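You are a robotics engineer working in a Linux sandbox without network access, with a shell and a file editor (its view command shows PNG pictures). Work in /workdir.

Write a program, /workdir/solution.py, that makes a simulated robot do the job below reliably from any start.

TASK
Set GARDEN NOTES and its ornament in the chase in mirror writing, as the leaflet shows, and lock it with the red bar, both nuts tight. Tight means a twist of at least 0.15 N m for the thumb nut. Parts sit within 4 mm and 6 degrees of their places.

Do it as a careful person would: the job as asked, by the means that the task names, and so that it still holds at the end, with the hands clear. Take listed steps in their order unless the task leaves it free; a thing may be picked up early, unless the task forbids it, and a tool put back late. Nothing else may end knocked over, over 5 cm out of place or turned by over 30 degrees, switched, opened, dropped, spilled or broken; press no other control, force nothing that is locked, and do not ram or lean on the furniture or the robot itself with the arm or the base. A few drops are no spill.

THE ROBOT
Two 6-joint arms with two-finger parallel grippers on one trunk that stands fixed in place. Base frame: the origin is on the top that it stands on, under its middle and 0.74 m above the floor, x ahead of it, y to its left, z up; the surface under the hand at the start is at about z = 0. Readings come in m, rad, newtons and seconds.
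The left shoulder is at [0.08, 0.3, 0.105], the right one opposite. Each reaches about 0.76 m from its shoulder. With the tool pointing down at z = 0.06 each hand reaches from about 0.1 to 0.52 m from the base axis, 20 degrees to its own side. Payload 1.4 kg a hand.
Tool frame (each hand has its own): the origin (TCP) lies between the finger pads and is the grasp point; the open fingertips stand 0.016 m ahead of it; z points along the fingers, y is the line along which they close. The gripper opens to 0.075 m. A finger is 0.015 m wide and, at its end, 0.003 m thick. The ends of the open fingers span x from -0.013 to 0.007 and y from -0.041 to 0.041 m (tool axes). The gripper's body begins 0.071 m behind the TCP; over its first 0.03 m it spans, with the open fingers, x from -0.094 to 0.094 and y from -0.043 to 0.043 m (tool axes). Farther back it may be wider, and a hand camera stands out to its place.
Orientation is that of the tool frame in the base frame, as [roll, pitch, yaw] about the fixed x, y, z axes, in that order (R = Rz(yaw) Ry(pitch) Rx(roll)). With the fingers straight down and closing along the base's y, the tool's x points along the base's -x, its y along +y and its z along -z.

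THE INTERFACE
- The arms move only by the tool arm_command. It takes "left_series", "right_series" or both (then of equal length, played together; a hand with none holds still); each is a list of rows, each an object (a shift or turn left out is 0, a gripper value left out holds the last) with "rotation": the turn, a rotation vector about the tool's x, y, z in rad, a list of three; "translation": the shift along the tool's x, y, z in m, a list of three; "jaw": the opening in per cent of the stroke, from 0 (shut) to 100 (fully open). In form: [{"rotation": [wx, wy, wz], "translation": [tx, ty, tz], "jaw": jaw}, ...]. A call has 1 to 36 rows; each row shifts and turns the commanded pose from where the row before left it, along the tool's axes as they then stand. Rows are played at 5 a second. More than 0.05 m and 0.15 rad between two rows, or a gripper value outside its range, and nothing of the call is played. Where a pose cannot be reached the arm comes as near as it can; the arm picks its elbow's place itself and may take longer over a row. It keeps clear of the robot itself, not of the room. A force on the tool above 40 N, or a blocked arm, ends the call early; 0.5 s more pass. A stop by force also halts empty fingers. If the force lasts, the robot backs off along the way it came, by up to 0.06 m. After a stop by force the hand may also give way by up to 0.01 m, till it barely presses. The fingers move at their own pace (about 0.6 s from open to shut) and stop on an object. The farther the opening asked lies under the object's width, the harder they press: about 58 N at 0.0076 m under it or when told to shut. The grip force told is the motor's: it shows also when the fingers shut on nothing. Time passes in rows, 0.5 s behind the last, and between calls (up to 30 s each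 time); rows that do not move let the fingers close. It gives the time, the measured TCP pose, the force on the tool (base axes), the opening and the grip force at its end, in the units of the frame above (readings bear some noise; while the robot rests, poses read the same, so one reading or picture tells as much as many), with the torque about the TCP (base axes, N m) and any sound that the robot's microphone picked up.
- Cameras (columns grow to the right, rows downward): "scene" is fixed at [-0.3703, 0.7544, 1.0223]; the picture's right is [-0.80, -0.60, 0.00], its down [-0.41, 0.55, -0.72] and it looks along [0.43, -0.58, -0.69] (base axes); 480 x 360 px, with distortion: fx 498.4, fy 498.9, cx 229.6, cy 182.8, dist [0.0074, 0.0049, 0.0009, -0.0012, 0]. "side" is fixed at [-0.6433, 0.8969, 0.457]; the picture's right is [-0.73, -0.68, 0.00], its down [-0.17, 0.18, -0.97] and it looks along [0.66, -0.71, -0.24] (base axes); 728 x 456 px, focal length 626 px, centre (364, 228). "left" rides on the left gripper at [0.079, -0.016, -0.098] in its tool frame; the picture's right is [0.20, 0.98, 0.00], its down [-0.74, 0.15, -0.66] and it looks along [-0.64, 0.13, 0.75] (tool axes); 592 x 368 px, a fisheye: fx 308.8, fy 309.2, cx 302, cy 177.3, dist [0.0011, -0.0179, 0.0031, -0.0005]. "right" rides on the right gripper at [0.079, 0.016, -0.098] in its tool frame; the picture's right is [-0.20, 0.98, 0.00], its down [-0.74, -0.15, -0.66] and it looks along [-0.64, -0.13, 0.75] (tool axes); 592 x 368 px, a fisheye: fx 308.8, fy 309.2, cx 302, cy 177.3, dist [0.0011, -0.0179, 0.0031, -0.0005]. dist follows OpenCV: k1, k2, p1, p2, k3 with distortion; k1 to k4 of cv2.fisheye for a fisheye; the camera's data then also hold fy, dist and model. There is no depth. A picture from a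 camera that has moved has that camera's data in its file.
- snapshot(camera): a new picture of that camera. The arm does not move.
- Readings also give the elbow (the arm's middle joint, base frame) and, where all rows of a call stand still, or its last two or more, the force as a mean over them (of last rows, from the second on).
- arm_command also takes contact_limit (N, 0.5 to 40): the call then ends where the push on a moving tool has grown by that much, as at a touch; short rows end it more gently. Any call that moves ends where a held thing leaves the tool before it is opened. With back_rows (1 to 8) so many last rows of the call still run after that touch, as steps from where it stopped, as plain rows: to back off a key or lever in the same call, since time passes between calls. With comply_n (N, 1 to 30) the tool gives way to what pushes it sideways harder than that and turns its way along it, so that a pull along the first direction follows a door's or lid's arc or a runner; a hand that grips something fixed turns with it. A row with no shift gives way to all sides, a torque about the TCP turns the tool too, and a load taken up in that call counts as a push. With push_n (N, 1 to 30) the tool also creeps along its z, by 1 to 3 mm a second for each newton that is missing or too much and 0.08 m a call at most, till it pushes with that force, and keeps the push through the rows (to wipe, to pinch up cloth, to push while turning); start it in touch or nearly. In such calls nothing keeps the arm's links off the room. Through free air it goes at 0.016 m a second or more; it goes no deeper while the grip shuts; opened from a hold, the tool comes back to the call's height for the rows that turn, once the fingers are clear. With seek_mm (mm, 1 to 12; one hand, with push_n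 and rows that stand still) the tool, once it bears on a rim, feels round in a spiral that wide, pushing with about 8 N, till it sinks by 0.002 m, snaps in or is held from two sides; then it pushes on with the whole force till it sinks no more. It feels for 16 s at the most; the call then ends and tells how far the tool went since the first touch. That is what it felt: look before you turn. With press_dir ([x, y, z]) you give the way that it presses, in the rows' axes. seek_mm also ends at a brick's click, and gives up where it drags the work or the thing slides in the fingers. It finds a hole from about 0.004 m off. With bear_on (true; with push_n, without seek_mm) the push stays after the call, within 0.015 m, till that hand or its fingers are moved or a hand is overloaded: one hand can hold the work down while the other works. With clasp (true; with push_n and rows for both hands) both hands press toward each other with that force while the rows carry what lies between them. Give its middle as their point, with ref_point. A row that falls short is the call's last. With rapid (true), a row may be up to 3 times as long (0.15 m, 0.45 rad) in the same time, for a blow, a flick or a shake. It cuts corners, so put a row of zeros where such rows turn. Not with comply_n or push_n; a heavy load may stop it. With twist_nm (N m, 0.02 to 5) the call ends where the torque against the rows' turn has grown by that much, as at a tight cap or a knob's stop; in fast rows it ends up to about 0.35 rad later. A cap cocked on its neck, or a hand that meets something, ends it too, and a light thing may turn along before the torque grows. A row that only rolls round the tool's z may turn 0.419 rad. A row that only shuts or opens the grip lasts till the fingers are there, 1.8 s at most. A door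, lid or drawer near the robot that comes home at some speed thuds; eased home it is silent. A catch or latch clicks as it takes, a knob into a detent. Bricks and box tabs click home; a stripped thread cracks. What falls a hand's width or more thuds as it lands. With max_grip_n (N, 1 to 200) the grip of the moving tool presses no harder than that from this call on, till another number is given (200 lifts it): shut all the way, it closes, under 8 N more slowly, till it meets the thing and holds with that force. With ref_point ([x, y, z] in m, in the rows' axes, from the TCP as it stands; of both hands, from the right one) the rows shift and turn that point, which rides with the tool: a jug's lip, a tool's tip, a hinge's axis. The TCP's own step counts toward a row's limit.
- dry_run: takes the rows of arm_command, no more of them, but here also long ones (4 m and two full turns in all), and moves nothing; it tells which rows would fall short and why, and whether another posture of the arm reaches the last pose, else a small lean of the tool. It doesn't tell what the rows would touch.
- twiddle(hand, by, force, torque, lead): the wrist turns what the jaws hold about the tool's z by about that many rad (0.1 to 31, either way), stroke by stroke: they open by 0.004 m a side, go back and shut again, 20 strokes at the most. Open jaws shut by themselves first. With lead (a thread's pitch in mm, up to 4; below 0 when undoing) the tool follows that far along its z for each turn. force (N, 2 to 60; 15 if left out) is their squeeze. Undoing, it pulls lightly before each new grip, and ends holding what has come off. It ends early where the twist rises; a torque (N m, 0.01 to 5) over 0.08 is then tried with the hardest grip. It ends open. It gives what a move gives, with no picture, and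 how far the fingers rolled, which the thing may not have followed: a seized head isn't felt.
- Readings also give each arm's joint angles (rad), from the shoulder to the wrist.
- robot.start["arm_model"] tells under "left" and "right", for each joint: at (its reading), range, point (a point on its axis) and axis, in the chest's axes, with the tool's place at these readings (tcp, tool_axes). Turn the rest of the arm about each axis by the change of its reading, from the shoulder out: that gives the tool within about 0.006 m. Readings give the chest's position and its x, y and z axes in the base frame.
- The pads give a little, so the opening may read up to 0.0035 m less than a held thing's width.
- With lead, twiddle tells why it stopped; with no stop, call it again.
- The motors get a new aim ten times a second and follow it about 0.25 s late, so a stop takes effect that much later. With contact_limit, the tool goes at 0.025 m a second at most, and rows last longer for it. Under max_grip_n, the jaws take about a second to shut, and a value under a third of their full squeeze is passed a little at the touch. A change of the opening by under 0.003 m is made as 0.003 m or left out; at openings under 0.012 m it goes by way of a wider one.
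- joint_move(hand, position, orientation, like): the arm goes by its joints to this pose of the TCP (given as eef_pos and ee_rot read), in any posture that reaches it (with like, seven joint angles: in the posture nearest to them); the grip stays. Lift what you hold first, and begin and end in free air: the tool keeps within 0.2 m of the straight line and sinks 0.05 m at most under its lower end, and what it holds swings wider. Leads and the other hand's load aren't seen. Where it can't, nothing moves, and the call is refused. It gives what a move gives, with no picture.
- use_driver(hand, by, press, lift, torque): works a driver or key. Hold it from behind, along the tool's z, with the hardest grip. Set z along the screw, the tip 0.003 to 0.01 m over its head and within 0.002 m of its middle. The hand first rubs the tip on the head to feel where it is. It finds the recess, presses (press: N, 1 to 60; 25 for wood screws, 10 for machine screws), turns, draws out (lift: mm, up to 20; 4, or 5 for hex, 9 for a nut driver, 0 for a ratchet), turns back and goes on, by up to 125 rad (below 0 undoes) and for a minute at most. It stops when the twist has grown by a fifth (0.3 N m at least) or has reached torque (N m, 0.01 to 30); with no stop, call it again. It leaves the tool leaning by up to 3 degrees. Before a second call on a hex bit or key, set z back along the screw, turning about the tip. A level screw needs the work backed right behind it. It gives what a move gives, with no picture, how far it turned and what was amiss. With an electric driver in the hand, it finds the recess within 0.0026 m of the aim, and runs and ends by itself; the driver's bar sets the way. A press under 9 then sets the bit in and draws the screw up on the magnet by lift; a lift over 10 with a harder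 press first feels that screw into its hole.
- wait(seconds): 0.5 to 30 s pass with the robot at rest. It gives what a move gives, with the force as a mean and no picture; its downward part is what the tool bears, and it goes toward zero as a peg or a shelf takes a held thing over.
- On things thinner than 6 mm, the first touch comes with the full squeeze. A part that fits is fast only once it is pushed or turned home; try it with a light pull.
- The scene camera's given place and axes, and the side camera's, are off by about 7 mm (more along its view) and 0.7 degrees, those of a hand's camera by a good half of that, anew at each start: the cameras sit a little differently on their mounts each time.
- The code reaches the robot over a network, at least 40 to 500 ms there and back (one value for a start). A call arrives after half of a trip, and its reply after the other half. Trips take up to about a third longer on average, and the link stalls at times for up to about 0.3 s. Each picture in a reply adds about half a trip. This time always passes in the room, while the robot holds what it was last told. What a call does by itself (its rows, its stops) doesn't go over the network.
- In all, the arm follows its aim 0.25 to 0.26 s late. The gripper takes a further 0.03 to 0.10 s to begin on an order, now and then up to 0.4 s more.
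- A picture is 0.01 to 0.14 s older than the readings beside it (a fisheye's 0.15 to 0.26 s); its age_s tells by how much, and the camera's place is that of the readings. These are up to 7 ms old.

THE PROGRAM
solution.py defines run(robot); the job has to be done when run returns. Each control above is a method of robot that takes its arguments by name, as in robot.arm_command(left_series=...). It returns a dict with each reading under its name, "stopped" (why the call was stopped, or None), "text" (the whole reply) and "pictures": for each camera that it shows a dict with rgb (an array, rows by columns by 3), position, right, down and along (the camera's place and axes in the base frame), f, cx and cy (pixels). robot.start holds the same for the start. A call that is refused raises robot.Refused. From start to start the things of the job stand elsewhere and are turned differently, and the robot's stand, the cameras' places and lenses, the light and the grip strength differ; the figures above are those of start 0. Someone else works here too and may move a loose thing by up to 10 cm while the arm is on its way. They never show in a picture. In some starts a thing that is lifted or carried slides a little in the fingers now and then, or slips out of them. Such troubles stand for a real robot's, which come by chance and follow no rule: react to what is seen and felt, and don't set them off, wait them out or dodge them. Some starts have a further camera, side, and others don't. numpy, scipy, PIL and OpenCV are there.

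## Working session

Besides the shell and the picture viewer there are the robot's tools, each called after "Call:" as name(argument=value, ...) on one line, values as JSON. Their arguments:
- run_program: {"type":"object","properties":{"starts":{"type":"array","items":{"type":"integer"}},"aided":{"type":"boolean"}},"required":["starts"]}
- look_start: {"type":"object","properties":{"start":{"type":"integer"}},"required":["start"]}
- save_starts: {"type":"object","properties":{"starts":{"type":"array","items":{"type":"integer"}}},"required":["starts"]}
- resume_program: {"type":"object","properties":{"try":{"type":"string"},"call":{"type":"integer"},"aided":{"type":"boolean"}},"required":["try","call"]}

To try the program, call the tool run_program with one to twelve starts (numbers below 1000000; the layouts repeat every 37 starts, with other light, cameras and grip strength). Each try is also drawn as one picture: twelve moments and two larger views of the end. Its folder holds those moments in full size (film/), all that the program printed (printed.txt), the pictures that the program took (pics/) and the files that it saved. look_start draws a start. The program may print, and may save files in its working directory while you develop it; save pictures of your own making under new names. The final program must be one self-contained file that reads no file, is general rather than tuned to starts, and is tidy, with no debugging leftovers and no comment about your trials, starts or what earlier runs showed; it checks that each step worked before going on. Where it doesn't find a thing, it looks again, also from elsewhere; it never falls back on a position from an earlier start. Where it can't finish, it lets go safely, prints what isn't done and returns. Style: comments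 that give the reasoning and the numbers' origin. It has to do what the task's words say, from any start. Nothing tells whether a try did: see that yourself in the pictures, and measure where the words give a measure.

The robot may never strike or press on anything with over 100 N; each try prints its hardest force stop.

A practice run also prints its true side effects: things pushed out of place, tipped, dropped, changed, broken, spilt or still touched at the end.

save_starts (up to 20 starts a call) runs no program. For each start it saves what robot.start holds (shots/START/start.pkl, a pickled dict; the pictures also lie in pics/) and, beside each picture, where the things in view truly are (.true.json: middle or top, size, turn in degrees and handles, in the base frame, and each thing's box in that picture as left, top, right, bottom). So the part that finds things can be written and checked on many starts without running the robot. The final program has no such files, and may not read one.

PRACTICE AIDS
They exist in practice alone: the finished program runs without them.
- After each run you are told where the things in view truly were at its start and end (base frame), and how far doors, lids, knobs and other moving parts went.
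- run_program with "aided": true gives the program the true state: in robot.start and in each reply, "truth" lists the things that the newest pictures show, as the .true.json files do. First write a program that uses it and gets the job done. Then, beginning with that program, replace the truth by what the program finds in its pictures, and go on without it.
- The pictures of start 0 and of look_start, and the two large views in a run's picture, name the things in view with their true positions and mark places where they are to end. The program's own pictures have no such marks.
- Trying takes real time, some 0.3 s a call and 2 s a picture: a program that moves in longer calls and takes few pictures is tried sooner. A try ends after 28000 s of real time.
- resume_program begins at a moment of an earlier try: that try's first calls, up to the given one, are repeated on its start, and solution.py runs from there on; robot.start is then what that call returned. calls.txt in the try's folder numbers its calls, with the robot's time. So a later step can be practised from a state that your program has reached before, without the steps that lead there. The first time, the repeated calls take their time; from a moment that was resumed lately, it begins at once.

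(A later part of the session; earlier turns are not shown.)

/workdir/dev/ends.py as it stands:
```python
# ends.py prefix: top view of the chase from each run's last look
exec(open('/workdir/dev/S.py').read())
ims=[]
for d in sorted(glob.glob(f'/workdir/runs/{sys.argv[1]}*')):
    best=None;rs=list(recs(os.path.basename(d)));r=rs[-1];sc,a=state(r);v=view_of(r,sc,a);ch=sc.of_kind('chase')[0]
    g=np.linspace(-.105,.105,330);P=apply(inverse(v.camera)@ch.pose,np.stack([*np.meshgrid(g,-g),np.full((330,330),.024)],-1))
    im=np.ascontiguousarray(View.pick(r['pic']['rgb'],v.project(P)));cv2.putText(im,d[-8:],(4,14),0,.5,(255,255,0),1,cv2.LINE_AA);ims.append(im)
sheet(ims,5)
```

Call:
run_program(starts=[284,285,286,287,288,289,290,291,292,293,294,295])

```text
start 284: the program ran to its end; ended at 1523 s after 638 calls; force stops 0; side effects: none; picture: runs/039_start284/film.png
truly, at the start (base frame, m): type chase middle [0.386, -0.121, 0.013], turned -94.0 degrees; spacing stick middle [0.247, 0.284, 0.007], turned 179.0 degrees; letter g block middle [0.375, -0.322, 0.012], turned -134.0 degrees; letter a block middle [0.384, 0.158, 0.012], turned -137.0 degrees; letter r block middle [0.216, -0.4, 0.012], turned 173.0 degrees; letter d block middle [0.133, 0.061, 0.012], turned 7.0 degrees; letter e block middle [0.233, 0.169, 0.012], turned -29.0 degrees; letter n block middle [0.28, -0.262, 0.012], turned -139.0 degrees; spacing stick middle [0.322, 0.092, 0.007], turned 8.0 degrees; letter n block middle [0.117, 0.134, 0.012], turned -180.0 degrees; letter o block middle [0.177, -0.114, 0.012], turned 25.0 degrees; letter t block middle [0.458, 0.028, 0.012], turned 56.0 degrees; letter e block middle [0.425, -0.266, 0.012], turned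 110.0 degrees; letter s block middle [0.182, -0.286, 0.012], turned -156.0 degrees; leaf block middle [0.342, 0.029, 0.012], turned -71.0 degrees; spacing stick middle [0.475, -0.382, 0.007], turned 72.0 degrees
truly, at the end (base frame, m): type chase middle [0.386, -0.121, 0.013], turned -94.0 degrees; spacing stick middle [0.341, -0.119, 0.014], turned 86.0 degrees; letter g block middle [0.419, -0.189, 0.019], turned -94.0 degrees; letter a block middle [0.421, -0.16, 0.019], turned -94.0 degrees; letter r block middle [0.422, -0.133, 0.019], turned -94.0 degrees; letter d block middle [0.424, -0.108, 0.019], turned -94.0 degrees; letter e block middle [0.369, -0.106, 0.019], turned -94.0 degrees; letter n block middle [0.428, -0.059, 0.019], turned -94.0 degrees; spacing stick middle [0.396, -0.122, 0.014], turned 86.0 degrees; letter n block middle [0.364, -0.185, 0.019], turned -94.0 degrees; letter o block middle [0.366, -0.153, 0.019], turned 86.0 degrees; letter t block middle [0.368, -0.127, 0.019], turned -94.0 degrees; letter e block middle [0.426, -0.085, 0.019], turned -94.0 degrees; letter s block middle [0.371, -0.085, 0.019], turned -94.0 degrees; leaf block middle [0.373, -0.057, 0.019], turned -94.0 degrees; spacing stick middle [0.451, -0.126, 0.014], turned -94.0 degrees
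[37] stick: the stick does not lie as it seemed to
[638] The forme is set and locked.

start 285: the program ran to its end; ended at 1743 s after 684 calls; force stops 0; side effects: none; picture: runs/039_start285/film.png
truly, at the start (base frame, m): type chase middle [0.395, -0.173, 0.013], turned -94.0 degrees; spacing stick middle [0.343, 0.146, 0.007], turned 4.0 degrees; letter g block middle [0.399, -0.441, 0.012], turned -25.0 degrees; letter a block middle [0.141, 0.068, 0.012], turned 20.0 degrees; letter r block middle [0.133, -0.233, 0.012], turned -16.0 degrees; letter d block middle [0.187, 0.147, 0.012], turned 52.0 degrees; letter e block middle [0.318, 0.094, 0.012], turned 145.0 degrees; letter n block middle [0.288, -0.344, 0.012], turned 139.0 degrees; spacing stick middle [0.4, 0.266, 0.007], turned -170.0 degrees; letter n block middle [0.18, -0.013, 0.012], turned -16.0 degrees; letter o block middle [0.53, -0.467, 0.012], turned -154.0 degrees; letter t block middle [0.495, 0.121, 0.012], turned 74.0 degrees; letter e block middle [0.237, -0.182, 0.012], turned -148.0 degrees; letter s block middle [0.153, -0.109, 0.012], turned 13.0 degrees; leaf block middle [0.547, 0.175, 0.012], turned -151.0 degrees; spacing stick middle [0.208, -0.409, 0.007], turned 80.0 degrees
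truly, at the end (base frame, m): type chase middle [0.395, -0.173, 0.013], turned -94.0 degrees; spacing stick middle [0.405, -0.174, 0.014], turned 86.0 degrees; letter g block middle [0.428, -0.241, 0.019], turned -94.0 degrees; letter a block middle [0.43, -0.212, 0.019], turned -94.0 degrees; letter r block middle [0.432, -0.184, 0.019], turned -94.0 degrees; letter d block middle [0.434, -0.159, 0.019], turned -94.0 degrees; letter e block middle [0.379, -0.157, 0.019], turned -94.0 degrees; letter n block middle [0.373, -0.235, 0.019], turned 86.0 degrees; spacing stick middle [0.35, -0.17, 0.014], turned 86.0 degrees; letter n block middle [0.437, -0.11, 0.019], turned 86.0 degrees; letter o block middle [0.375, -0.204, 0.019], turned -94.0 degrees; letter t block middle [0.377, -0.178, 0.019], turned -94.0 degrees; letter e block middle [0.435, -0.136, 0.019], turned -94.0 degrees; letter s block middle [0.38, -0.136, 0.019], turned -94.0 degrees; leaf block middle [0.382, -0.108, 0.019], turned -94.0 degrees; spacing stick middle [0.46, -0.177, 0.014], turned -94.0 degrees
[274] leaf: the leaf does not lie as it seemed to
[684] The forme is set and locked.

start 286: the program ran to its end; ended at 1499 s after 603 calls; force stops 0; side effects: none; picture: runs/039_start286/film.png
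truly, at the start (base frame, m): type chase middle [0.373, -0.007, 0.013], turned -95.0 degrees; spacing stick middle [0.24, 0.213, 0.007], turned -173.0 degrees; letter g block middle [0.335, -0.258, 0.012], turned 109.0 degrees; letter a block middle [0.322, -0.173, 0.012], turned -42.0 degrees; letter r block middle [0.249, -0.218, 0.012], turned -46.0 degrees; letter d block middle [0.394, 0.137, 0.012], turned 14.0 degrees; letter e block middle [0.249, 0.135, 0.012], turned -84.0 degrees; letter n block middle [0.428, -0.196, 0.012], turned 23.0 degrees; spacing stick middle [0.301, 0.309, 0.007], turned 19.0 degrees; letter n block middle [0.157, 0.062, 0.012], turned 16.0 degrees; letter o block middle [0.162, -0.292, 0.012], turned -3.0 degrees; letter t block middle [0.478, 0.186, 0.012], turned 49.0 degrees; letter e block middle [0.386, -0.301, 0.012], turned -170.0 degrees; letter s block middle [0.255, -0.325, 0.012], turned 74.0 degrees; leaf block middle [0.513, 0.297, 0.012], turned 163.0 degrees; spacing stick middle [0.459, -0.317, 0.007], turned 64.0 degrees
truly, at the end (base frame, m): type chase middle [0.373, -0.007, 0.013], turned -95.0 degrees; spacing stick middle [0.383, -0.007, 0.014], turned 85.0 degrees; letter g block middle [0.405, -0.076, 0.019], turned -95.0 degrees; letter a block middle [0.407, -0.047, 0.019], turned -95.0 degrees; letter r block middle [0.41, -0.02, 0.019], turned -95.0 degrees; letter d block middle [0.412, 0.006, 0.019], turned -95.0 degrees; letter e block middle [0.414, 0.029, 0.019], turned -95.0 degrees; letter n block middle [0.35, -0.069, 0.019], turned 85.0 degrees; spacing stick middle [0.438, -0.013, 0.014], turned -95.0 degrees; letter n block middle [0.416, 0.054, 0.019], turned 85.0 degrees; letter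 o block middle [0.353, -0.038, 0.019], turned 85.0 degrees; letter t block middle [0.355, -0.013, 0.019], turned -95.0 degrees; letter e block middle [0.357, 0.009, 0.019], turned -95.0 degrees; letter s block middle [0.358, 0.029, 0.019], turned -95.0 degrees; leaf block middle [0.361, 0.058, 0.019], turned -95.0 degrees; spacing stick middle [0.328, -0.004, 0.014], turned 85.0 degrees
[603] The forme is set and locked.

start 287: the program ran to its end; ended at 1541 s after 612 calls; force stops 0; side effects: none; picture: runs/039_start287/film.png
truly, at the start (base frame, m): type chase middle [0.316, -0.127, 0.013], turned -91.0 degrees; spacing stick middle [0.314, 0.113, 0.007], turned 9.0 degrees; letter g block middle [0.177, -0.474, 0.012], turned -111.0 degrees; letter a block middle [0.069, 0.059, 0.012], turned 23.0 degrees; letter r block middle [0.243, -0.453, 0.012], turned -142.0 degrees; letter d block middle [0.385, 0.252, 0.012], turned 79.0 degrees; letter e block middle [0.437, -0.147, 0.012], turned -94.0 degrees; letter n block middle [0.408, -0.334, 0.012], turned 5.0 degrees; spacing stick middle [0.189, 0.21, 0.007], turned 8.0 degrees; letter n block middle [0.109, -0.009, 0.012], turned 96.0 degrees; letter o block middle [0.188, -0.403, 0.012], turned -99.0 degrees; letter t block middle [0.443, -0.002, 0.012], turned -67.0 degrees; letter e block middle [0.113, -0.154, 0.012], turned 108.0 degrees; letter s block middle [0.412, -0.428, 0.012], turned -13.0 degrees; leaf block middle [0.506, 0.138, 0.012], turned -122.0 degrees; spacing stick middle [0.257, -0.32, 0.007], turned 87.0 degrees
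truly, at the end (base frame, m): type chase middle [0.316, -0.127, 0.013], turned -91.0 degrees; spacing stick middle [0.326, -0.128, 0.014], turned -91.0 degrees; letter g block middle [0.351, -0.194, 0.019], turned -91.0 degrees; letter a block middle [0.352, -0.165, 0.019], turned -92.0 degrees; letter r block middle [0.353, -0.137, 0.019], turned -91.0 degrees; letter d block middle [0.353, -0.112, 0.019], turned -91.0 degrees; letter e block middle [0.354, -0.089, 0.019], turned -91.0 degrees; letter n block middle [0.355, -0.063, 0.019], turned 89.0 degrees; spacing stick middle [0.271, -0.126, 0.014], turned -91.0 degrees; letter n block middle [0.296, -0.19, 0.019], turned -91.0 degrees; letter o block middle [0.297, -0.159, 0.019], turned 88.0 degrees; letter t block middle [0.298, -0.134, 0.019], turned -92.0 degrees; letter e block middle [0.298, -0.112, 0.019], turned -91.0 degrees; letter s block middle [0.299, -0.091, 0.019], turned -91.0 degrees; leaf block middle [0.3, -0.063, 0.019], turned -91.0 degrees; spacing stick middle [0.381, -0.128, 0.014], turned -91.0 degrees
[372] N: the N has slipped
[612] The forme is set and locked.

start 288: the program ran to its end; ended at 1825 s after 718 calls; force stops 0; side effects: none; picture: runs/039_start288/film.png
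truly, at the start (base frame, m): type chase middle [0.429, -0.014, 0.013], turned -91.0 degrees; spacing stick middle [0.385, 0.219, 0.007], turned -5.0 degrees; letter g block middle [0.267, 0.123, 0.012], turned 106.0 degrees; letter a block middle [0.356, 0.145, 0.012], turned -52.0 degrees; letter r block middle [0.344, -0.241, 0.012], turned 126.0 degrees; letter d block middle [0.248, -0.238, 0.012], turned 113.0 degrees; letter e block middle [0.45, 0.298, 0.012], turned -173.0 degrees; letter n block middle [0.446, -0.161, 0.012], turned 67.0 degrees; spacing stick middle [0.514, 0.353, 0.007], turned 177.0 degrees; letter n block middle [0.102, 0.171, 0.012], turned 5.0 degrees; letter o block middle [0.234, -0.124, 0.012], turned 123.0 degrees; letter t block middle [0.441, 0.16, 0.012], turned -171.0 degrees; letter e block middle [0.122, -0.026, 0.012], turned -142.0 degrees; letter s block middle [0.132, -0.117, 0.012], turned 15.0 degrees; leaf block middle [0.284, 0.281, 0.012], turned 7.0 degrees; spacing stick middle [0.374, -0.342, 0.007], turned -166.0 degrees
truly, at the end (base frame, m): type chase middle [0.429, -0.014, 0.013], turned -91.0 degrees; spacing stick middle [0.439, -0.014, 0.014], turned -91.0 degrees; letter g block middle [0.465, -0.08, 0.019], turned -91.0 degrees; letter a block middle [0.465, -0.051, 0.019], turned -91.0 degrees; letter r block middle [0.466, -0.024, 0.019], turned -91.0 degrees; letter d block middle [0.467, 0.001, 0.019], turned -91.0 degrees; letter e block middle [0.411, 0.001, 0.019], turned -91.0 degrees; letter n block middle [0.468, 0.05, 0.019], turned 89.0 degrees; spacing stick middle [0.384, -0.012, 0.014], turned 89.0 degrees; letter n block middle [0.41, -0.078, 0.019], turned 89.0 degrees; letter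 o block middle [0.41, -0.046, 0.019], turned -91.0 degrees; letter t block middle [0.411, -0.02, 0.019], turned -91.0 degrees; letter e block middle [0.467, 0.024, 0.019], turned -91.0 degrees; letter s block middle [0.412, 0.022, 0.019], turned -91.0 degrees; leaf block middle [0.413, 0.05, 0.019], turned -91.0 degrees; spacing stick middle [0.494, -0.016, 0.014], turned -91.0 degrees
[115] E: the E does not lie as it seemed to
[443] The aim could not be set anew: it found no way there; nothing moved
[459] N: the right hand stays 11 mm short
[718] The forme is set and locked.

start 289: the program ran to its end; ended at 1716 s after 746 calls; force stops 0; side effects: none; picture: runs/039_start289/film.png
truly, at the start (base frame, m): type chase middle [0.395, -0.133, 0.013], turned 6.0 degrees; spacing stick middle [0.304, 0.214, 0.007], turned -177.0 degrees; letter g block middle [0.251, -0.245, 0.012], turned 60.0 degrees; letter a block middle [0.46, 0.175, 0.012], turned 154.0 degrees; letter r block middle [0.342, -0.288, 0.012], turned 75.0 degrees; letter d block middle [0.251, 0.107, 0.012], turned 105.0 degrees; letter e block middle [0.365, 0.124, 0.012], turned -173.0 degrees; letter n block middle [0.442, -0.388, 0.012], turned 106.0 degrees; spacing stick middle [0.254, 0.292, 0.007], turned -1.0 degrees; letter n block middle [0.135, 0.081, 0.012], turned -113.0 degrees; letter o block middle [0.205, -0.46, 0.012], turned -44.0 degrees; letter t block middle [0.147, -0.041, 0.012], turned -126.0 degrees; letter e block middle [0.219, -0.312, 0.012], turned -160.0 degrees; letter s block middle [0.322, -0.443, 0.012], turned -2.0 degrees; leaf block middle [0.212, 0.027, 0.012], turned 141.0 degrees; spacing stick middle [0.576, -0.417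, 0.007], turned 0.0 degrees
truly, at the end (base frame, m): type chase middle [0.395, -0.133, 0.013], turned 6.0 degrees; spacing stick middle [0.4, -0.178, 0.014], turned -174.0 degrees; letter g block middle [0.456, -0.089, 0.019], turned 6.0 degrees; letter a block middle [0.427, -0.092, 0.019], turned 6.0 degrees; letter r block middle [0.4, -0.095, 0.019], turned 6.0 degrees; letter d block middle [0.375, -0.098, 0.019], turned 6.0 degrees; letter e block middle [0.382, -0.152, 0.019], turned 6.0 degrees; letter n block middle [0.326, -0.103, 0.019], turned 6.0 degrees; spacing stick middle [0.394, -0.123, 0.014], turned -174.0 degrees; letter n block middle [0.46, -0.144, 0.019], turned -174.0 degrees; letter o block middle [0.429, -0.147, 0.019], turned 6.0 degrees; letter t block middle [0.403, -0.15, 0.019], turned 6.0 degrees; letter e block middle [0.352, -0.1, 0.019], turned 6.0 degrees; letter s block middle [0.362, -0.154, 0.019], turned 6.0 degrees; leaf block middle [0.334, -0.157, 0.019], turned 6.0 degrees; spacing stick middle [0.388, -0.068, 0.014], turned 6.0 degrees
[746] The forme is set and locked.

start 290: the program ran to its end; ended at 1684 s after 650 calls; force stops 0; side effects: none; picture: runs/039_start290/film.png
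truly, at the start (base frame, m): type chase middle [0.375, -0.03, 0.013], turned -90.0 degrees; spacing stick middle [0.376, 0.288, 0.007], turned -180.0 degrees; letter g block middle [0.317, -0.202, 0.012], turned 167.0 degrees; letter a block middle [0.35, 0.204, 0.012], turned -42.0 degrees; letter r block middle [0.359, -0.301, 0.012], turned -61.0 degrees; letter d block middle [0.226, 0.35, 0.012], turned -136.0 degrees; letter e block middle [0.171, -0.048, 0.012], turned -100.0 degrees; letter n block middle [0.387, -0.179, 0.012], turned 50.0 degrees; spacing stick middle [0.381, 0.367, 0.007], turned 26.0 degrees; letter n block middle [0.201, 0.201, 0.012], turned 44.0 degrees; letter o block middle [0.403, 0.143, 0.012], turned 177.0 degrees; letter t block middle [0.463, 0.118, 0.012], turned 0.0 degrees; letter e block middle [0.228, -0.232, 0.012], turned -127.0 degrees; letter s block middle [0.227, -0.139, 0.012], turned 38.0 degrees; leaf block middle [0.594, 0.143, 0.012], turned 103.0 degrees; spacing stick middle [0.395, -0.391, 0.007], turned -158.0 degrees
truly, at the end (base frame, m): type chase middle [0.374, -0.03, 0.013], turned -90.0 degrees; spacing stick middle [0.439, -0.029, 0.014], turned 90.0 degrees; letter g block middle [0.412, -0.095, 0.019], turned -90.0 degrees; letter a block middle [0.412, -0.066, 0.019], turned -90.0 degrees; letter r block middle [0.412, -0.039, 0.019], turned -90.0 degrees; letter d block middle [0.412, -0.014, 0.019], turned -90.0 degrees; letter e block middle [0.412, 0.009, 0.019], turned -90.0 degrees; letter n block middle [0.357, -0.093, 0.019], turned 90.0 degrees; spacing stick middle [0.384, -0.029, 0.014], turned -90.0 degrees; letter n block middle [0.412, 0.035, 0.019], turned -90.0 degrees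; letter o block middle [0.357, -0.062, 0.019], turned 90.0 degrees; letter t block middle [0.357, -0.037, 0.019], turned -90.0 degrees; letter e block middle [0.357, -0.015, 0.019], turned -90.0 degrees; letter s block middle [0.357, 0.006, 0.019], turned -90.0 degrees; leaf block middle [0.357, 0.034, 0.019], turned -90.0 degrees; spacing stick middle [0.329, -0.03, 0.014], turned -90.0 degrees
[265] leaf: the leaf does not lie as it seemed to
[424] stick: the stick has slipped
[650] The forme is set and locked.

start 291: the program ran to its end; ended at 1809 s after 716 calls; force stops 0; side effects: none; picture: runs/039_start291/film.png
truly, at the start (base frame, m): type chase middle [0.361, -0.036, 0.013], turned -100.0 degrees; spacing stick middle [0.357, 0.238, 0.007], turned -8.0 degrees; letter g block middle [0.205, -0.052, 0.012], turned -180.0 degrees; letter a block middle [0.471, 0.178, 0.012], turned 160.0 degrees; letter r block middle [0.334, -0.271, 0.012], turned 104.0 degrees; letter d block middle [0.497, 0.052, 0.012], turned -23.0 degrees; letter e block middle [0.164, 0.268, 0.012], turned -54.0 degrees; letter n block middle [0.154, -0.263, 0.012], turned 125.0 degrees; spacing stick middle [0.352, 0.311, 0.007], turned -6.0 degrees; letter n block middle [0.494, 0.239, 0.012], turned 154.0 degrees; letter o block middle [0.127, -0.095, 0.012], turned -50.0 degrees; letter t block middle [0.323, 0.144, 0.012], turned -163.0 degrees; letter e block middle [0.252, -0.335, 0.012], turned -20.0 degrees; letter s block middle [0.484, -0.264, 0.012], turned -169.0 degrees; leaf block middle [0.575, 0.266, 0.012], turned -160.0 degrees; spacing stick middle [0.409, -0.3, 0.007], turned 84.0 degrees
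truly, at the end (base frame, m): type chase middle [0.361, -0.035, 0.013], turned -101.0 degrees; spacing stick middle [0.317, -0.027, 0.014], turned -101.0 degrees; letter g block middle [0.386, -0.106, 0.019], turned -101.0 degrees; letter a block middle [0.391, -0.078, 0.019], turned -101.0 degrees; letter r block middle [0.396, -0.051, 0.019], turned -101.0 degrees; letter d block middle [0.401, -0.026, 0.019], turned -101.0 degrees; letter e block middle [0.346, -0.018, 0.019], turned -101.0 degrees; letter n block middle [0.332, -0.094, 0.019], turned 79.0 degrees; spacing stick middle [0.371, -0.036, 0.014], turned -101.0 degrees; letter n block middle [0.41, 0.022, 0.019], turned 79.0 degrees; letter o block middle [0.338, -0.064, 0.019], turned -101.0 degrees; letter t block middle [0.342, -0.039, 0.019], turned -101.0 degrees; letter e block middle [0.405, -0.004, 0.019], turned -101.0 degrees; letter s block middle [0.35, 0.003, 0.019], turned -101.0 degrees; leaf block middle [0.355, 0.03, 0.019], turned -101.0 degrees; spacing stick middle [0.425, -0.048, 0.014], turned -101.0 degrees
[406] The aim could not be set anew: it found no way there; nothing moved
[409] The aim could not be set anew: it found no way there; nothing moved
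[412] The aim could not be set anew: it found no way there; nothing moved
[415] The aim could not be set anew: it found no way there; nothing moved
[418] The aim could not be set anew: it found no way there; nothing moved
[420] The aim could not be set anew: it found no way there; nothing moved
[421] The aim could not be set anew: it found no way there; nothing moved
[423] The aim could not be set anew: it found no way there; nothing moved
[424] The aim could not be set anew: it found no way there; nothing moved
[426] The aim could not be set anew: it found no way there; nothing moved
[427] The aim could not be set anew: it found no way there; nothing moved
[429] The aim could not be set anew: it found no way there; nothing moved
[430] The aim could not be set anew: it found no way there; nothing moved
[430] N: the right hand stays 24 mm short
[450] N: something is in the way, 8 mm too high
[456] N: something is in the way, 8 mm too high
[716] The forme is set and locked.

start 292: the program ran to its end; ended at 1673 s after 710 calls; force stops 0; side effects: none; picture: runs/039_start292/film.png
truly, at the start (base frame, m): type chase middle [0.402, -0.066, 0.013], turned 178.0 degrees; spacing stick middle [0.444, 0.263, 0.007], turned -176.0 degrees; letter g block middle [0.376, -0.239, 0.012], turned -176.0 degrees; letter a block middle [0.442, 0.121, 0.012], turned 90.0 degrees; letter r block middle [0.388, 0.078, 0.012], turned -33.0 degrees; letter d block middle [0.126, 0.136, 0.012], turned -62.0 degrees; letter e block middle [0.315, 0.07, 0.012], turned 69.0 degrees; letter n block middle [0.249, -0.221, 0.012], turned 156.0 degrees; spacing stick middle [0.414, 0.357, 0.007], turned 11.0 degrees; letter n block middle [0.153, -0.058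, 0.012], turned -134.0 degrees; letter o block middle [0.314, -0.347, 0.012], turned -36.0 degrees; letter t block middle [0.18, 0.369, 0.012], turned 33.0 degrees; letter e block middle [0.242, -0.02, 0.012], turned 15.0 degrees; letter s block middle [0.148, -0.217, 0.012], turned -158.0 degrees; leaf block middle [0.253, 0.145, 0.012], turned 99.0 degrees; spacing stick middle [0.463, -0.347, 0.007], turned -101.0 degrees
truly, at the end (base frame, m): type chase middle [0.402, -0.065, 0.013], turned 178.0 degrees; spacing stick middle [0.402, -0.075, 0.014], turned 178.0 degrees; letter g block middle [0.335, -0.1, 0.019], turned 178.0 degrees; letter a block middle [0.364, -0.101, 0.019], turned 178.0 degrees; letter r block middle [0.391, -0.102, 0.019], turned 178.0 degrees; letter d block middle [0.417, -0.103, 0.019], turned 178.0 degrees; letter e block middle [0.417, -0.048, 0.019], turned 178.0 degrees; letter n block middle [0.465, -0.105, 0.019], turned 178.0 degrees; spacing stick middle [0.404, -0.02, 0.014], turned -2.0 degrees; letter n block middle [0.339, -0.045, 0.019], turned 178.0 degrees; letter o block middle [0.37, -0.046, 0.019], turned -3.0 degrees; letter t block middle [0.396, -0.047, 0.019], turned 178.0 degrees; letter e block middle [0.439, -0.104, 0.019], turned 178.0 degrees; letter s block middle [0.438, -0.049, 0.019], turned 178.0 degrees; leaf block middle [0.466, -0.05, 0.019], turned 178.0 degrees; spacing stick middle [0.4, -0.13, 0.014], turned -2.0 degrees
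[197] A: the left hand can't reach there
[710] The forme is set and locked.

start 293: the program ran to its end; ended at 1439 s after 588 calls; force stops 0; side effects: none; picture: runs/039_start293/film.png
truly, at the start (base frame, m): type chase middle [0.34, -0.091, 0.013], turned 3.0 degrees; spacing stick middle [0.31, 0.205, 0.007], turned -88.0 degrees; letter g block middle [0.36, -0.412, 0.012], turned -38.0 degrees; letter a block middle [0.431, 0.086, 0.012], turned 98.0 degrees; letter r block middle [0.202, -0.367, 0.012], turned -152.0 degrees; letter d block middle [0.234, 0.199, 0.012], turned 8.0 degrees; letter e block middle [0.494, 0.156, 0.012], turned 35.0 degrees; letter n block middle [0.256, -0.292, 0.012], turned 118.0 degrees; spacing stick middle [0.491, 0.263, 0.007], turned 12.0 degrees; letter n block middle [0.332, 0.086, 0.012], turned 6.0 degrees; letter o block middle [0.484, -0.168, 0.012], turned -121.0 degrees; letter t block middle [0.141, 0.014, 0.012], turned -18.0 degrees; letter e block middle [0.32, -0.283, 0.012], turned 93.0 degrees; letter s block middle [0.477, -0.41, 0.012], turned -56.0 degrees; leaf block middle [0.117, -0.093, 0.012], turned 91.0 degrees; spacing stick middle [0.409, -0.324, 0.007], turned 3.0 degrees
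truly, at the end (base frame, m): type chase middle [0.339, -0.091, 0.013], turned 3.0 degrees; spacing stick middle [0.342, -0.136, 0.014], turned 2.0 degrees; letter g block middle [0.403, -0.05, 0.019], turned 3.0 degrees; letter a block middle [0.374, -0.052, 0.019], turned 3.0 degrees; letter r block middle [0.347, -0.053, 0.019], turned 3.0 degrees; letter d block middle [0.321, -0.054, 0.019], turned 3.0 degrees; letter e block middle [0.325, -0.109, 0.019], turned 3.0 degrees; letter n block middle [0.273, -0.056, 0.019], turned -177.0 degrees; spacing stick middle [0.339, -0.081, 0.014], turned 3.0 degrees; letter n block middle [0.403, -0.105, 0.019], turned 3.0 degrees; letter o block middle [0.373, -0.107, 0.019], turned -177.0 degrees; letter t block middle [0.347, -0.108, 0.019], turned 3.0 degrees; letter e block middle [0.299, -0.055, 0.019], turned 3.0 degrees; letter s block middle [0.305, -0.11, 0.019], turned 3.0 degrees; leaf block middle [0.277, -0.111, 0.019], turned 3.0 degrees; spacing stick middle [0.336, -0.026, 0.014], turned 3.0 degrees
[588] The forme is set and locked.

start 294: the program ran to its end; ended at 1653 s after 685 calls; force stops 0; side effects: none; picture: runs/039_start294/film.png
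truly, at the start (base frame, m): type chase middle [0.265, -0.099, 0.013], turned -2.0 degrees; spacing stick middle [0.305, 0.159, 0.007], turned 16.0 degrees; letter g block middle [0.326, -0.223, 0.012], turned 100.0 degrees; letter a block middle [0.083, 0.042, 0.012], turned 178.0 degrees; letter r block middle [0.338, -0.299, 0.012], turned 127.0 degrees; letter d block middle [0.112, 0.218, 0.012], turned -11.0 degrees; letter e block middle [0.333, 0.043, 0.012], turned -120.0 degrees; letter n block middle [0.189, -0.329, 0.012], turned -49.0 degrees; spacing stick middle [0.366, 0.283, 0.007], turned 3.0 degrees; letter n block middle [0.124, 0.095, 0.012], turned 78.0 degrees; letter o block middle [0.122, -0.377, 0.012], turned 171.0 degrees; letter t block middle [0.356, 0.221, 0.012], turned 98.0 degrees; letter e block middle [0.393, 0.029, 0.012], turned 12.0 degrees; letter s block middle [0.398, -0.142, 0.012], turned -130.0 degrees; leaf block middle [0.022, 0.103, 0.012], turned 142.0 degrees; spacing stick middle [0.276, -0.355, 0.007], turned 95.0 degrees
truly, at the end (base frame, m): type chase middle [0.265, -0.099, 0.013], turned -3.0 degrees; spacing stick middle [0.268, -0.035, 0.014], turned -3.0 degrees; letter g block middle [0.332, -0.065, 0.019], turned -3.0 degrees; letter a block middle [0.303, -0.064, 0.019], turned -3.0 degrees; letter r block middle [0.276, -0.063, 0.019], turned -3.0 degrees; letter d block middle [0.25, -0.061, 0.019], turned -3.0 degrees; letter e block middle [0.228, -0.06, 0.019], turned -3.0 degrees; letter n block middle [0.202, -0.059, 0.019], turned -3.0 degrees; spacing stick middle [0.263, -0.145, 0.014], turned 177.0 degrees; letter n block middle [0.327, -0.12, 0.019], turned -3.0 degrees; letter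 o block middle [0.297, -0.119, 0.019], turned -3.0 degrees; letter t block middle [0.271, -0.117, 0.019], turned -3.0 degrees; letter e block middle [0.25, -0.116, 0.019], turned -3.0 degrees; letter s block middle [0.229, -0.116, 0.019], turned -3.0 degrees; leaf block middle [0.201, -0.114, 0.019], turned -3.0 degrees; spacing stick middle [0.266, -0.09, 0.014], turned -3.0 degrees
[400] The aim could not be set anew: it found no way there; nothing moved
[402] The aim could not be set anew: it found no way there; nothing moved
[403] The aim could not be set anew: it found no way there; nothing moved
[405] The aim could not be set anew: it found no way there; nothing moved
[406] The aim could not be set anew: it found no way there; nothing moved
[406] O: the right hand stays 22 mm short
[424] O: the right hand stays 14 mm short
[685] The forme is set and locked.

start 295: the program ran to its end; ended at 1561 s after 673 calls; force stops 0; side effects: none; picture: runs/039_start295/film.png
truly, at the start (base frame, m): type chase middle [0.366, -0.027, 0.013], turned -91.0 degrees; spacing stick middle [0.217, 0.228, 0.007], turned 176.0 degrees; letter g block middle [0.487, -0.114, 0.012], turned -92.0 degrees; letter a block middle [0.528, 0.219, 0.012], turned 158.0 degrees; letter r block middle [0.253, -0.197, 0.012], turned -3.0 degrees; letter d block middle [0.47, 0.13, 0.012], turned 93.0 degrees; letter e block middle [0.17, 0.036, 0.012], turned 106.0 degrees; letter n block middle [0.188, -0.293, 0.012], turned 93.0 degrees; spacing stick middle [0.288, 0.312, 0.007], turned 169.0 degrees; letter n block middle [0.091, 0.139, 0.012], turned -93.0 degrees; letter o block middle [0.447, -0.214, 0.012], turned -46.0 degrees; letter t block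 middle [0.252, 0.141, 0.012], turned 20.0 degrees; letter e block middle [0.454, -0.306, 0.012], turned -62.0 degrees; letter s block middle [0.427, -0.156, 0.012], turned 36.0 degrees; leaf block middle [0.414, 0.303, 0.012], turned -54.0 degrees; spacing stick middle [0.38, -0.28, 0.007], turned -94.0 degrees
truly, at the end (base frame, m): type chase middle [0.365, -0.027, 0.013], turned -91.0 degrees; spacing stick middle [0.32, -0.026, 0.014], turned 89.0 degrees; letter g block middle [0.401, -0.093, 0.019], turned -91.0 degrees; letter a block middle [0.402, -0.064, 0.019], turned -91.0 degrees; letter r block middle [0.402, -0.037, 0.019], turned -91.0 degrees; letter d block middle [0.403, -0.011, 0.019], turned -91.0 degrees; letter e block middle [0.403, 0.012, 0.019], turned -91.0 degrees; letter n block middle [0.404, 0.038, 0.019], turned -91.0 degrees; spacing stick middle [0.375, -0.026, 0.014], turned 89.0 degrees; letter n block middle [0.346, -0.09, 0.019], turned -91.0 degrees; letter o block middle [0.347, -0.059, 0.019], turned 89.0 degrees; letter t block middle [0.347, -0.033, 0.019], turned -91.0 degrees; letter e block middle [0.348, -0.011, 0.019], turned -91.0 degrees; letter s block middle [0.348, 0.009, 0.019], turned -91.0 degrees; leaf block middle [0.349, 0.037, 0.019], turned -91.0 degrees; spacing stick middle [0.43, -0.029, 0.014], turned 89.0 degrees
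[68] stick: the stick does not lie between the walls
[673] The forme is set and locked.
```

```bash
cd /workdir && cp -r src keep/src039 && python dev/ends.py 039; awk '$1>=398 && $1<=460 || /TAKE|!!/ && p {print} $1==398{p=1} $1==460{p=0}' runs/039_start291/log.txt | grep -v "^=====\|^DONE" | head -75 | cut -c1-200
```

```text
398 950 r work.set_block  H[ 0.6 -1.2  2.4 -0.7 -0.5 -0.1] lag [  1   2  -2 -14   7  -1] F [-3 -3  0] M0.05 w32.7 
399 953 r work.set_block.shake  H[ 0.4 -0.6  1.4 -0.5 -0.7 -0.1] lag [ -1  -1  -2 -11   1  -3] F [1 0 0] M-0.02 w32.7 
400 954 r work.set_block  H[ 0.2 -0.6  0.8 -0.2 -0.3 -0.1] lag [ -2   0   8 -14   0  -3] F [2 2 4] M0.02 w32.7 
401 956 r set_block.release.let_go  T[ 1.4 -0.2 31. ] lag [-2  0  4 -9  0 -3] F [1 1 0] M0.03 w45.6 
402 957 r release.let_go.rise  T[ 0.2  0.5 64. ] lag [-1 -4 -2 10  3  0] F [ 0  0 -1] M0.01 w45.6 
403 LOOK r work.set_block.release 19 chase:121/0.93   
TAKE N right 0 24  cost 7.0 [ 157.  -257.8] spot[ 220. -200.]
404 966 r take.take.travel   lag [-5 -2  3 -6 -7 -6] F [-1  1  1] M0.02 w45.6 
405 967 r take.take.shake   lag [ -2  26  52 -88  -7  -5] F [0 1 0] M0.02 w45.6 
406 take.shake.reset_aim joint_move REFUSED it found no way there; nothing moved
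!! The aim could not be set anew: it found no way there; nothing moved
407 LOOK r take.take.confirm 19    
408 969 r take.take.shake   lag [  0  20  53 -75  -7  -7] F [0 0 1] M-0.02 w45.6 
409 take.shake.reset_aim joint_move REFUSED it found no way there; nothing moved
!! The aim could not be set anew: it found no way there; nothing moved
410 LOOK r take.take.confirm 19    
411 971 r take.take.shake   lag [  2  23  50 -73  -7  -5] F [0 1 1] M-0.02 w45.6 
412 take.shake.reset_aim joint_move REFUSED it found no way there; nothing moved
!! The aim could not be set anew: it found no way there; nothing moved
413 LOOK r take.take.confirm 19 nut:40/0.58   
414 973 r take.take.shake   lag [  2  24  48 -73  -7  -6] F [0 0 1] M0.01 w45.6 
415 take.shake.reset_aim joint_move REFUSED it found no way there; nothing moved
!! The aim could not be set anew: it found no way there; nothing moved
416 LOOK r take.take.confirm 19 nut:40/0.58   
417 975 r take.lower.descend   lag [   3   74  108 -181  -11   -9] F [-1  0  2] M0.04 w45.6 
418 lower.descend.reset_aim joint_move REFUSED it found no way there; nothing moved
!! The aim could not be set anew: it found no way there; nothing moved
419 976 r take.settle.shake   lag [   2   68  103 -171   -7   -6] F [0 0 1] M0.02 w45.6 
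420 settle.shake.reset_aim joint_move REFUSED it found no way there; nothing moved
!! The aim could not be set anew: it found no way there; nothing moved
421 take.settle.reset_aim joint_move REFUSED it found no way there; nothing moved
!! The aim could not be set anew: it found no way there; nothing moved
422 978 r take.settle.shake   lag [   2   69  100 -171   -8   -6] F [0 1 1] M-0.01 w45.6 
423 settle.shake.reset_aim joint_move REFUSED it found no way there; nothing moved
!! The aim could not be set anew: it found no way there; nothing moved
424 take.settle.reset_aim joint_move REFUSED it found no way there; nothing moved
!! The aim could not be set anew: it found no way there; nothing moved
425 980 r take.settle.shake   lag [   2   69  100 -171   -8   -6] F [1 0 0] M-0.01 w45.6 
426 settle.shake.reset_aim joint_move REFUSED it found no way there; nothing moved
!! The aim could not be set anew: it found no way there; nothing moved
427 take.settle.reset_aim joint_move REFUSED it found no way there; nothing moved
!! The aim could not be set anew: it found no way there; nothing moved
428 981 r take.settle.shake   lag [   2   69  100 -171   -8   -6] F [0 0 0] M0.02 w45.6 
429 settle.shake.reset_aim joint_move REFUSED it found no way there; nothing moved
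!! The aim could not be set anew: it found no way there; nothing moved
430 take.settle.reset_aim joint_move REFUSED it found no way there; nothing moved
!! The aim could not be set anew: it found no way there; nothing moved
!! N: the right hand stays 24 mm short
431 983 r work.free_hand.rise   lag [-1 -4 -6 19  0 -2] F [ 0  0 -2] M0.03 w45.6 
TAKE N right 2 0 L cost 8.0 [ 156.9 -257.5] spot[ 220. -200.]
432 993 r take.take.travel   lag [  1   3  -1  13   6 -11] F [1 0 1] M-0.02 w45.6 
433 995 r take.take.shake   lag [ 2  4 -2  7  0  0] F [1 1 1] M0.01 w45.6 
434 LOOK r take.take.confirm 19 chase:25/0.94   
435 998 r take.settle.shake   lag [ 2 -1  1  8 -3  2] F [0 1 0] M0.01 w45.6 
436 1001 r take.settle.shake   lag [-4 -1  1 11 -4 -3] F [-1  0  0] M0.01 w45.6 
437 1004 r take.settle.shake   lag [ 0  2  3 13 -5 -2] F [0 0 1] M-0.03 w45.6 
438 1007 r take.settle.shake   lag [-2 -5  2 13 -4 -1] F [-1  0  0] M0.02 w45.6 
439 1009 r take.lower.descend   lag [-1 -6  6  2 -5 -2] F [-1  0  0] M-0.02 w45.6 
440 1011 r take.settle.shake   lag [-4 -7  4 12 -4 -5] F [ 0 -1  0] M-0.01 w45.6 
441 1014 r take.settle.shake   lag [-2 -1  3 14 -4 -4] F [0 0 0] M0.00 w45.6 
442 1017 r take.settle.shake   lag [-3 -5  4 11 -5 -1] F [ 0 -1  0] M0.03 w45.6 
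443 1018 r fetch.take.take   lag [-1 -4  4  3 -5 -2] F [0 0 3] M0.00 w34.3 
444 1020 r take.take.rise   lag [-1  3 -6 23 -4 -2] F [ 0 -1 -2] M-0.02 w33.5 
445 1029 r put_down.carry.travel   lag [ 3 -6  6  5  9 14] F [2 0 0] M0.00 w33.5 
446 1030 r put_down.carry.travel   lag [ 3 -6  6  5  9 10] F [1 0 0] M0.02 w33.5 
447 1033 r put_down.lower.descend   lag [  1  14  35 -49  17   8] F [-1  0  1] M-0.01 w33.5 STOP stopped in row 11 (right hand): the force on the tool changed by as much as was asked; the commanded po
448 1034 r lower.descend.reset_aim joint_move  lag [0 0 0 0 0 0] F [0 0 1] M-0.01 w33.5 
449 1035 r put_down.lower.descend   lag [ -5  20  28 -44  18   1] F [-1 -1  3] M0.04 w33.5 STOP stopped in row 3 (right hand): the force on the tool changed by as much as was asked; the commanded pose
450 1036 r lower.descend.reset_aim joint_move  lag [0 1 1 0 0 0] F [ 0 -1  1] M0.02 w33.5 
!! N: something is in the way, 8 mm too high
451 1038 r work.free_hand.rise   lag [-6  4 -5 12 -3 -1] F [ 1  0 -1] M0.01 w33.5 
452 1041 r put_down.carry.travel   lag [  0   5   3 -10   7  -9] F [0 0 1] M0.01 w33.5 
453 1044 r put_down.lower.descend   lag [  3  14  32 -61  14  -4] F [-1 -1  0] M0.02 w33.5 STOP stopped in row 11 (right hand): the force on the tool changed by as much as was asked; the commanded pos
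454 1045 r lower.descend.reset_aim joint_move  lag [ 0 -2  0 -2  2  0] F [-1 -2  1] M0.00 w33.5 
455 1047 r put_down.lower.descend   lag [  9  14  28 -60  20  -1] F [0 0 6] M0.02 w33.5 STOP stopped in row 3 (right hand): the force on the tool changed by as much as was asked; the commanded pose no
```

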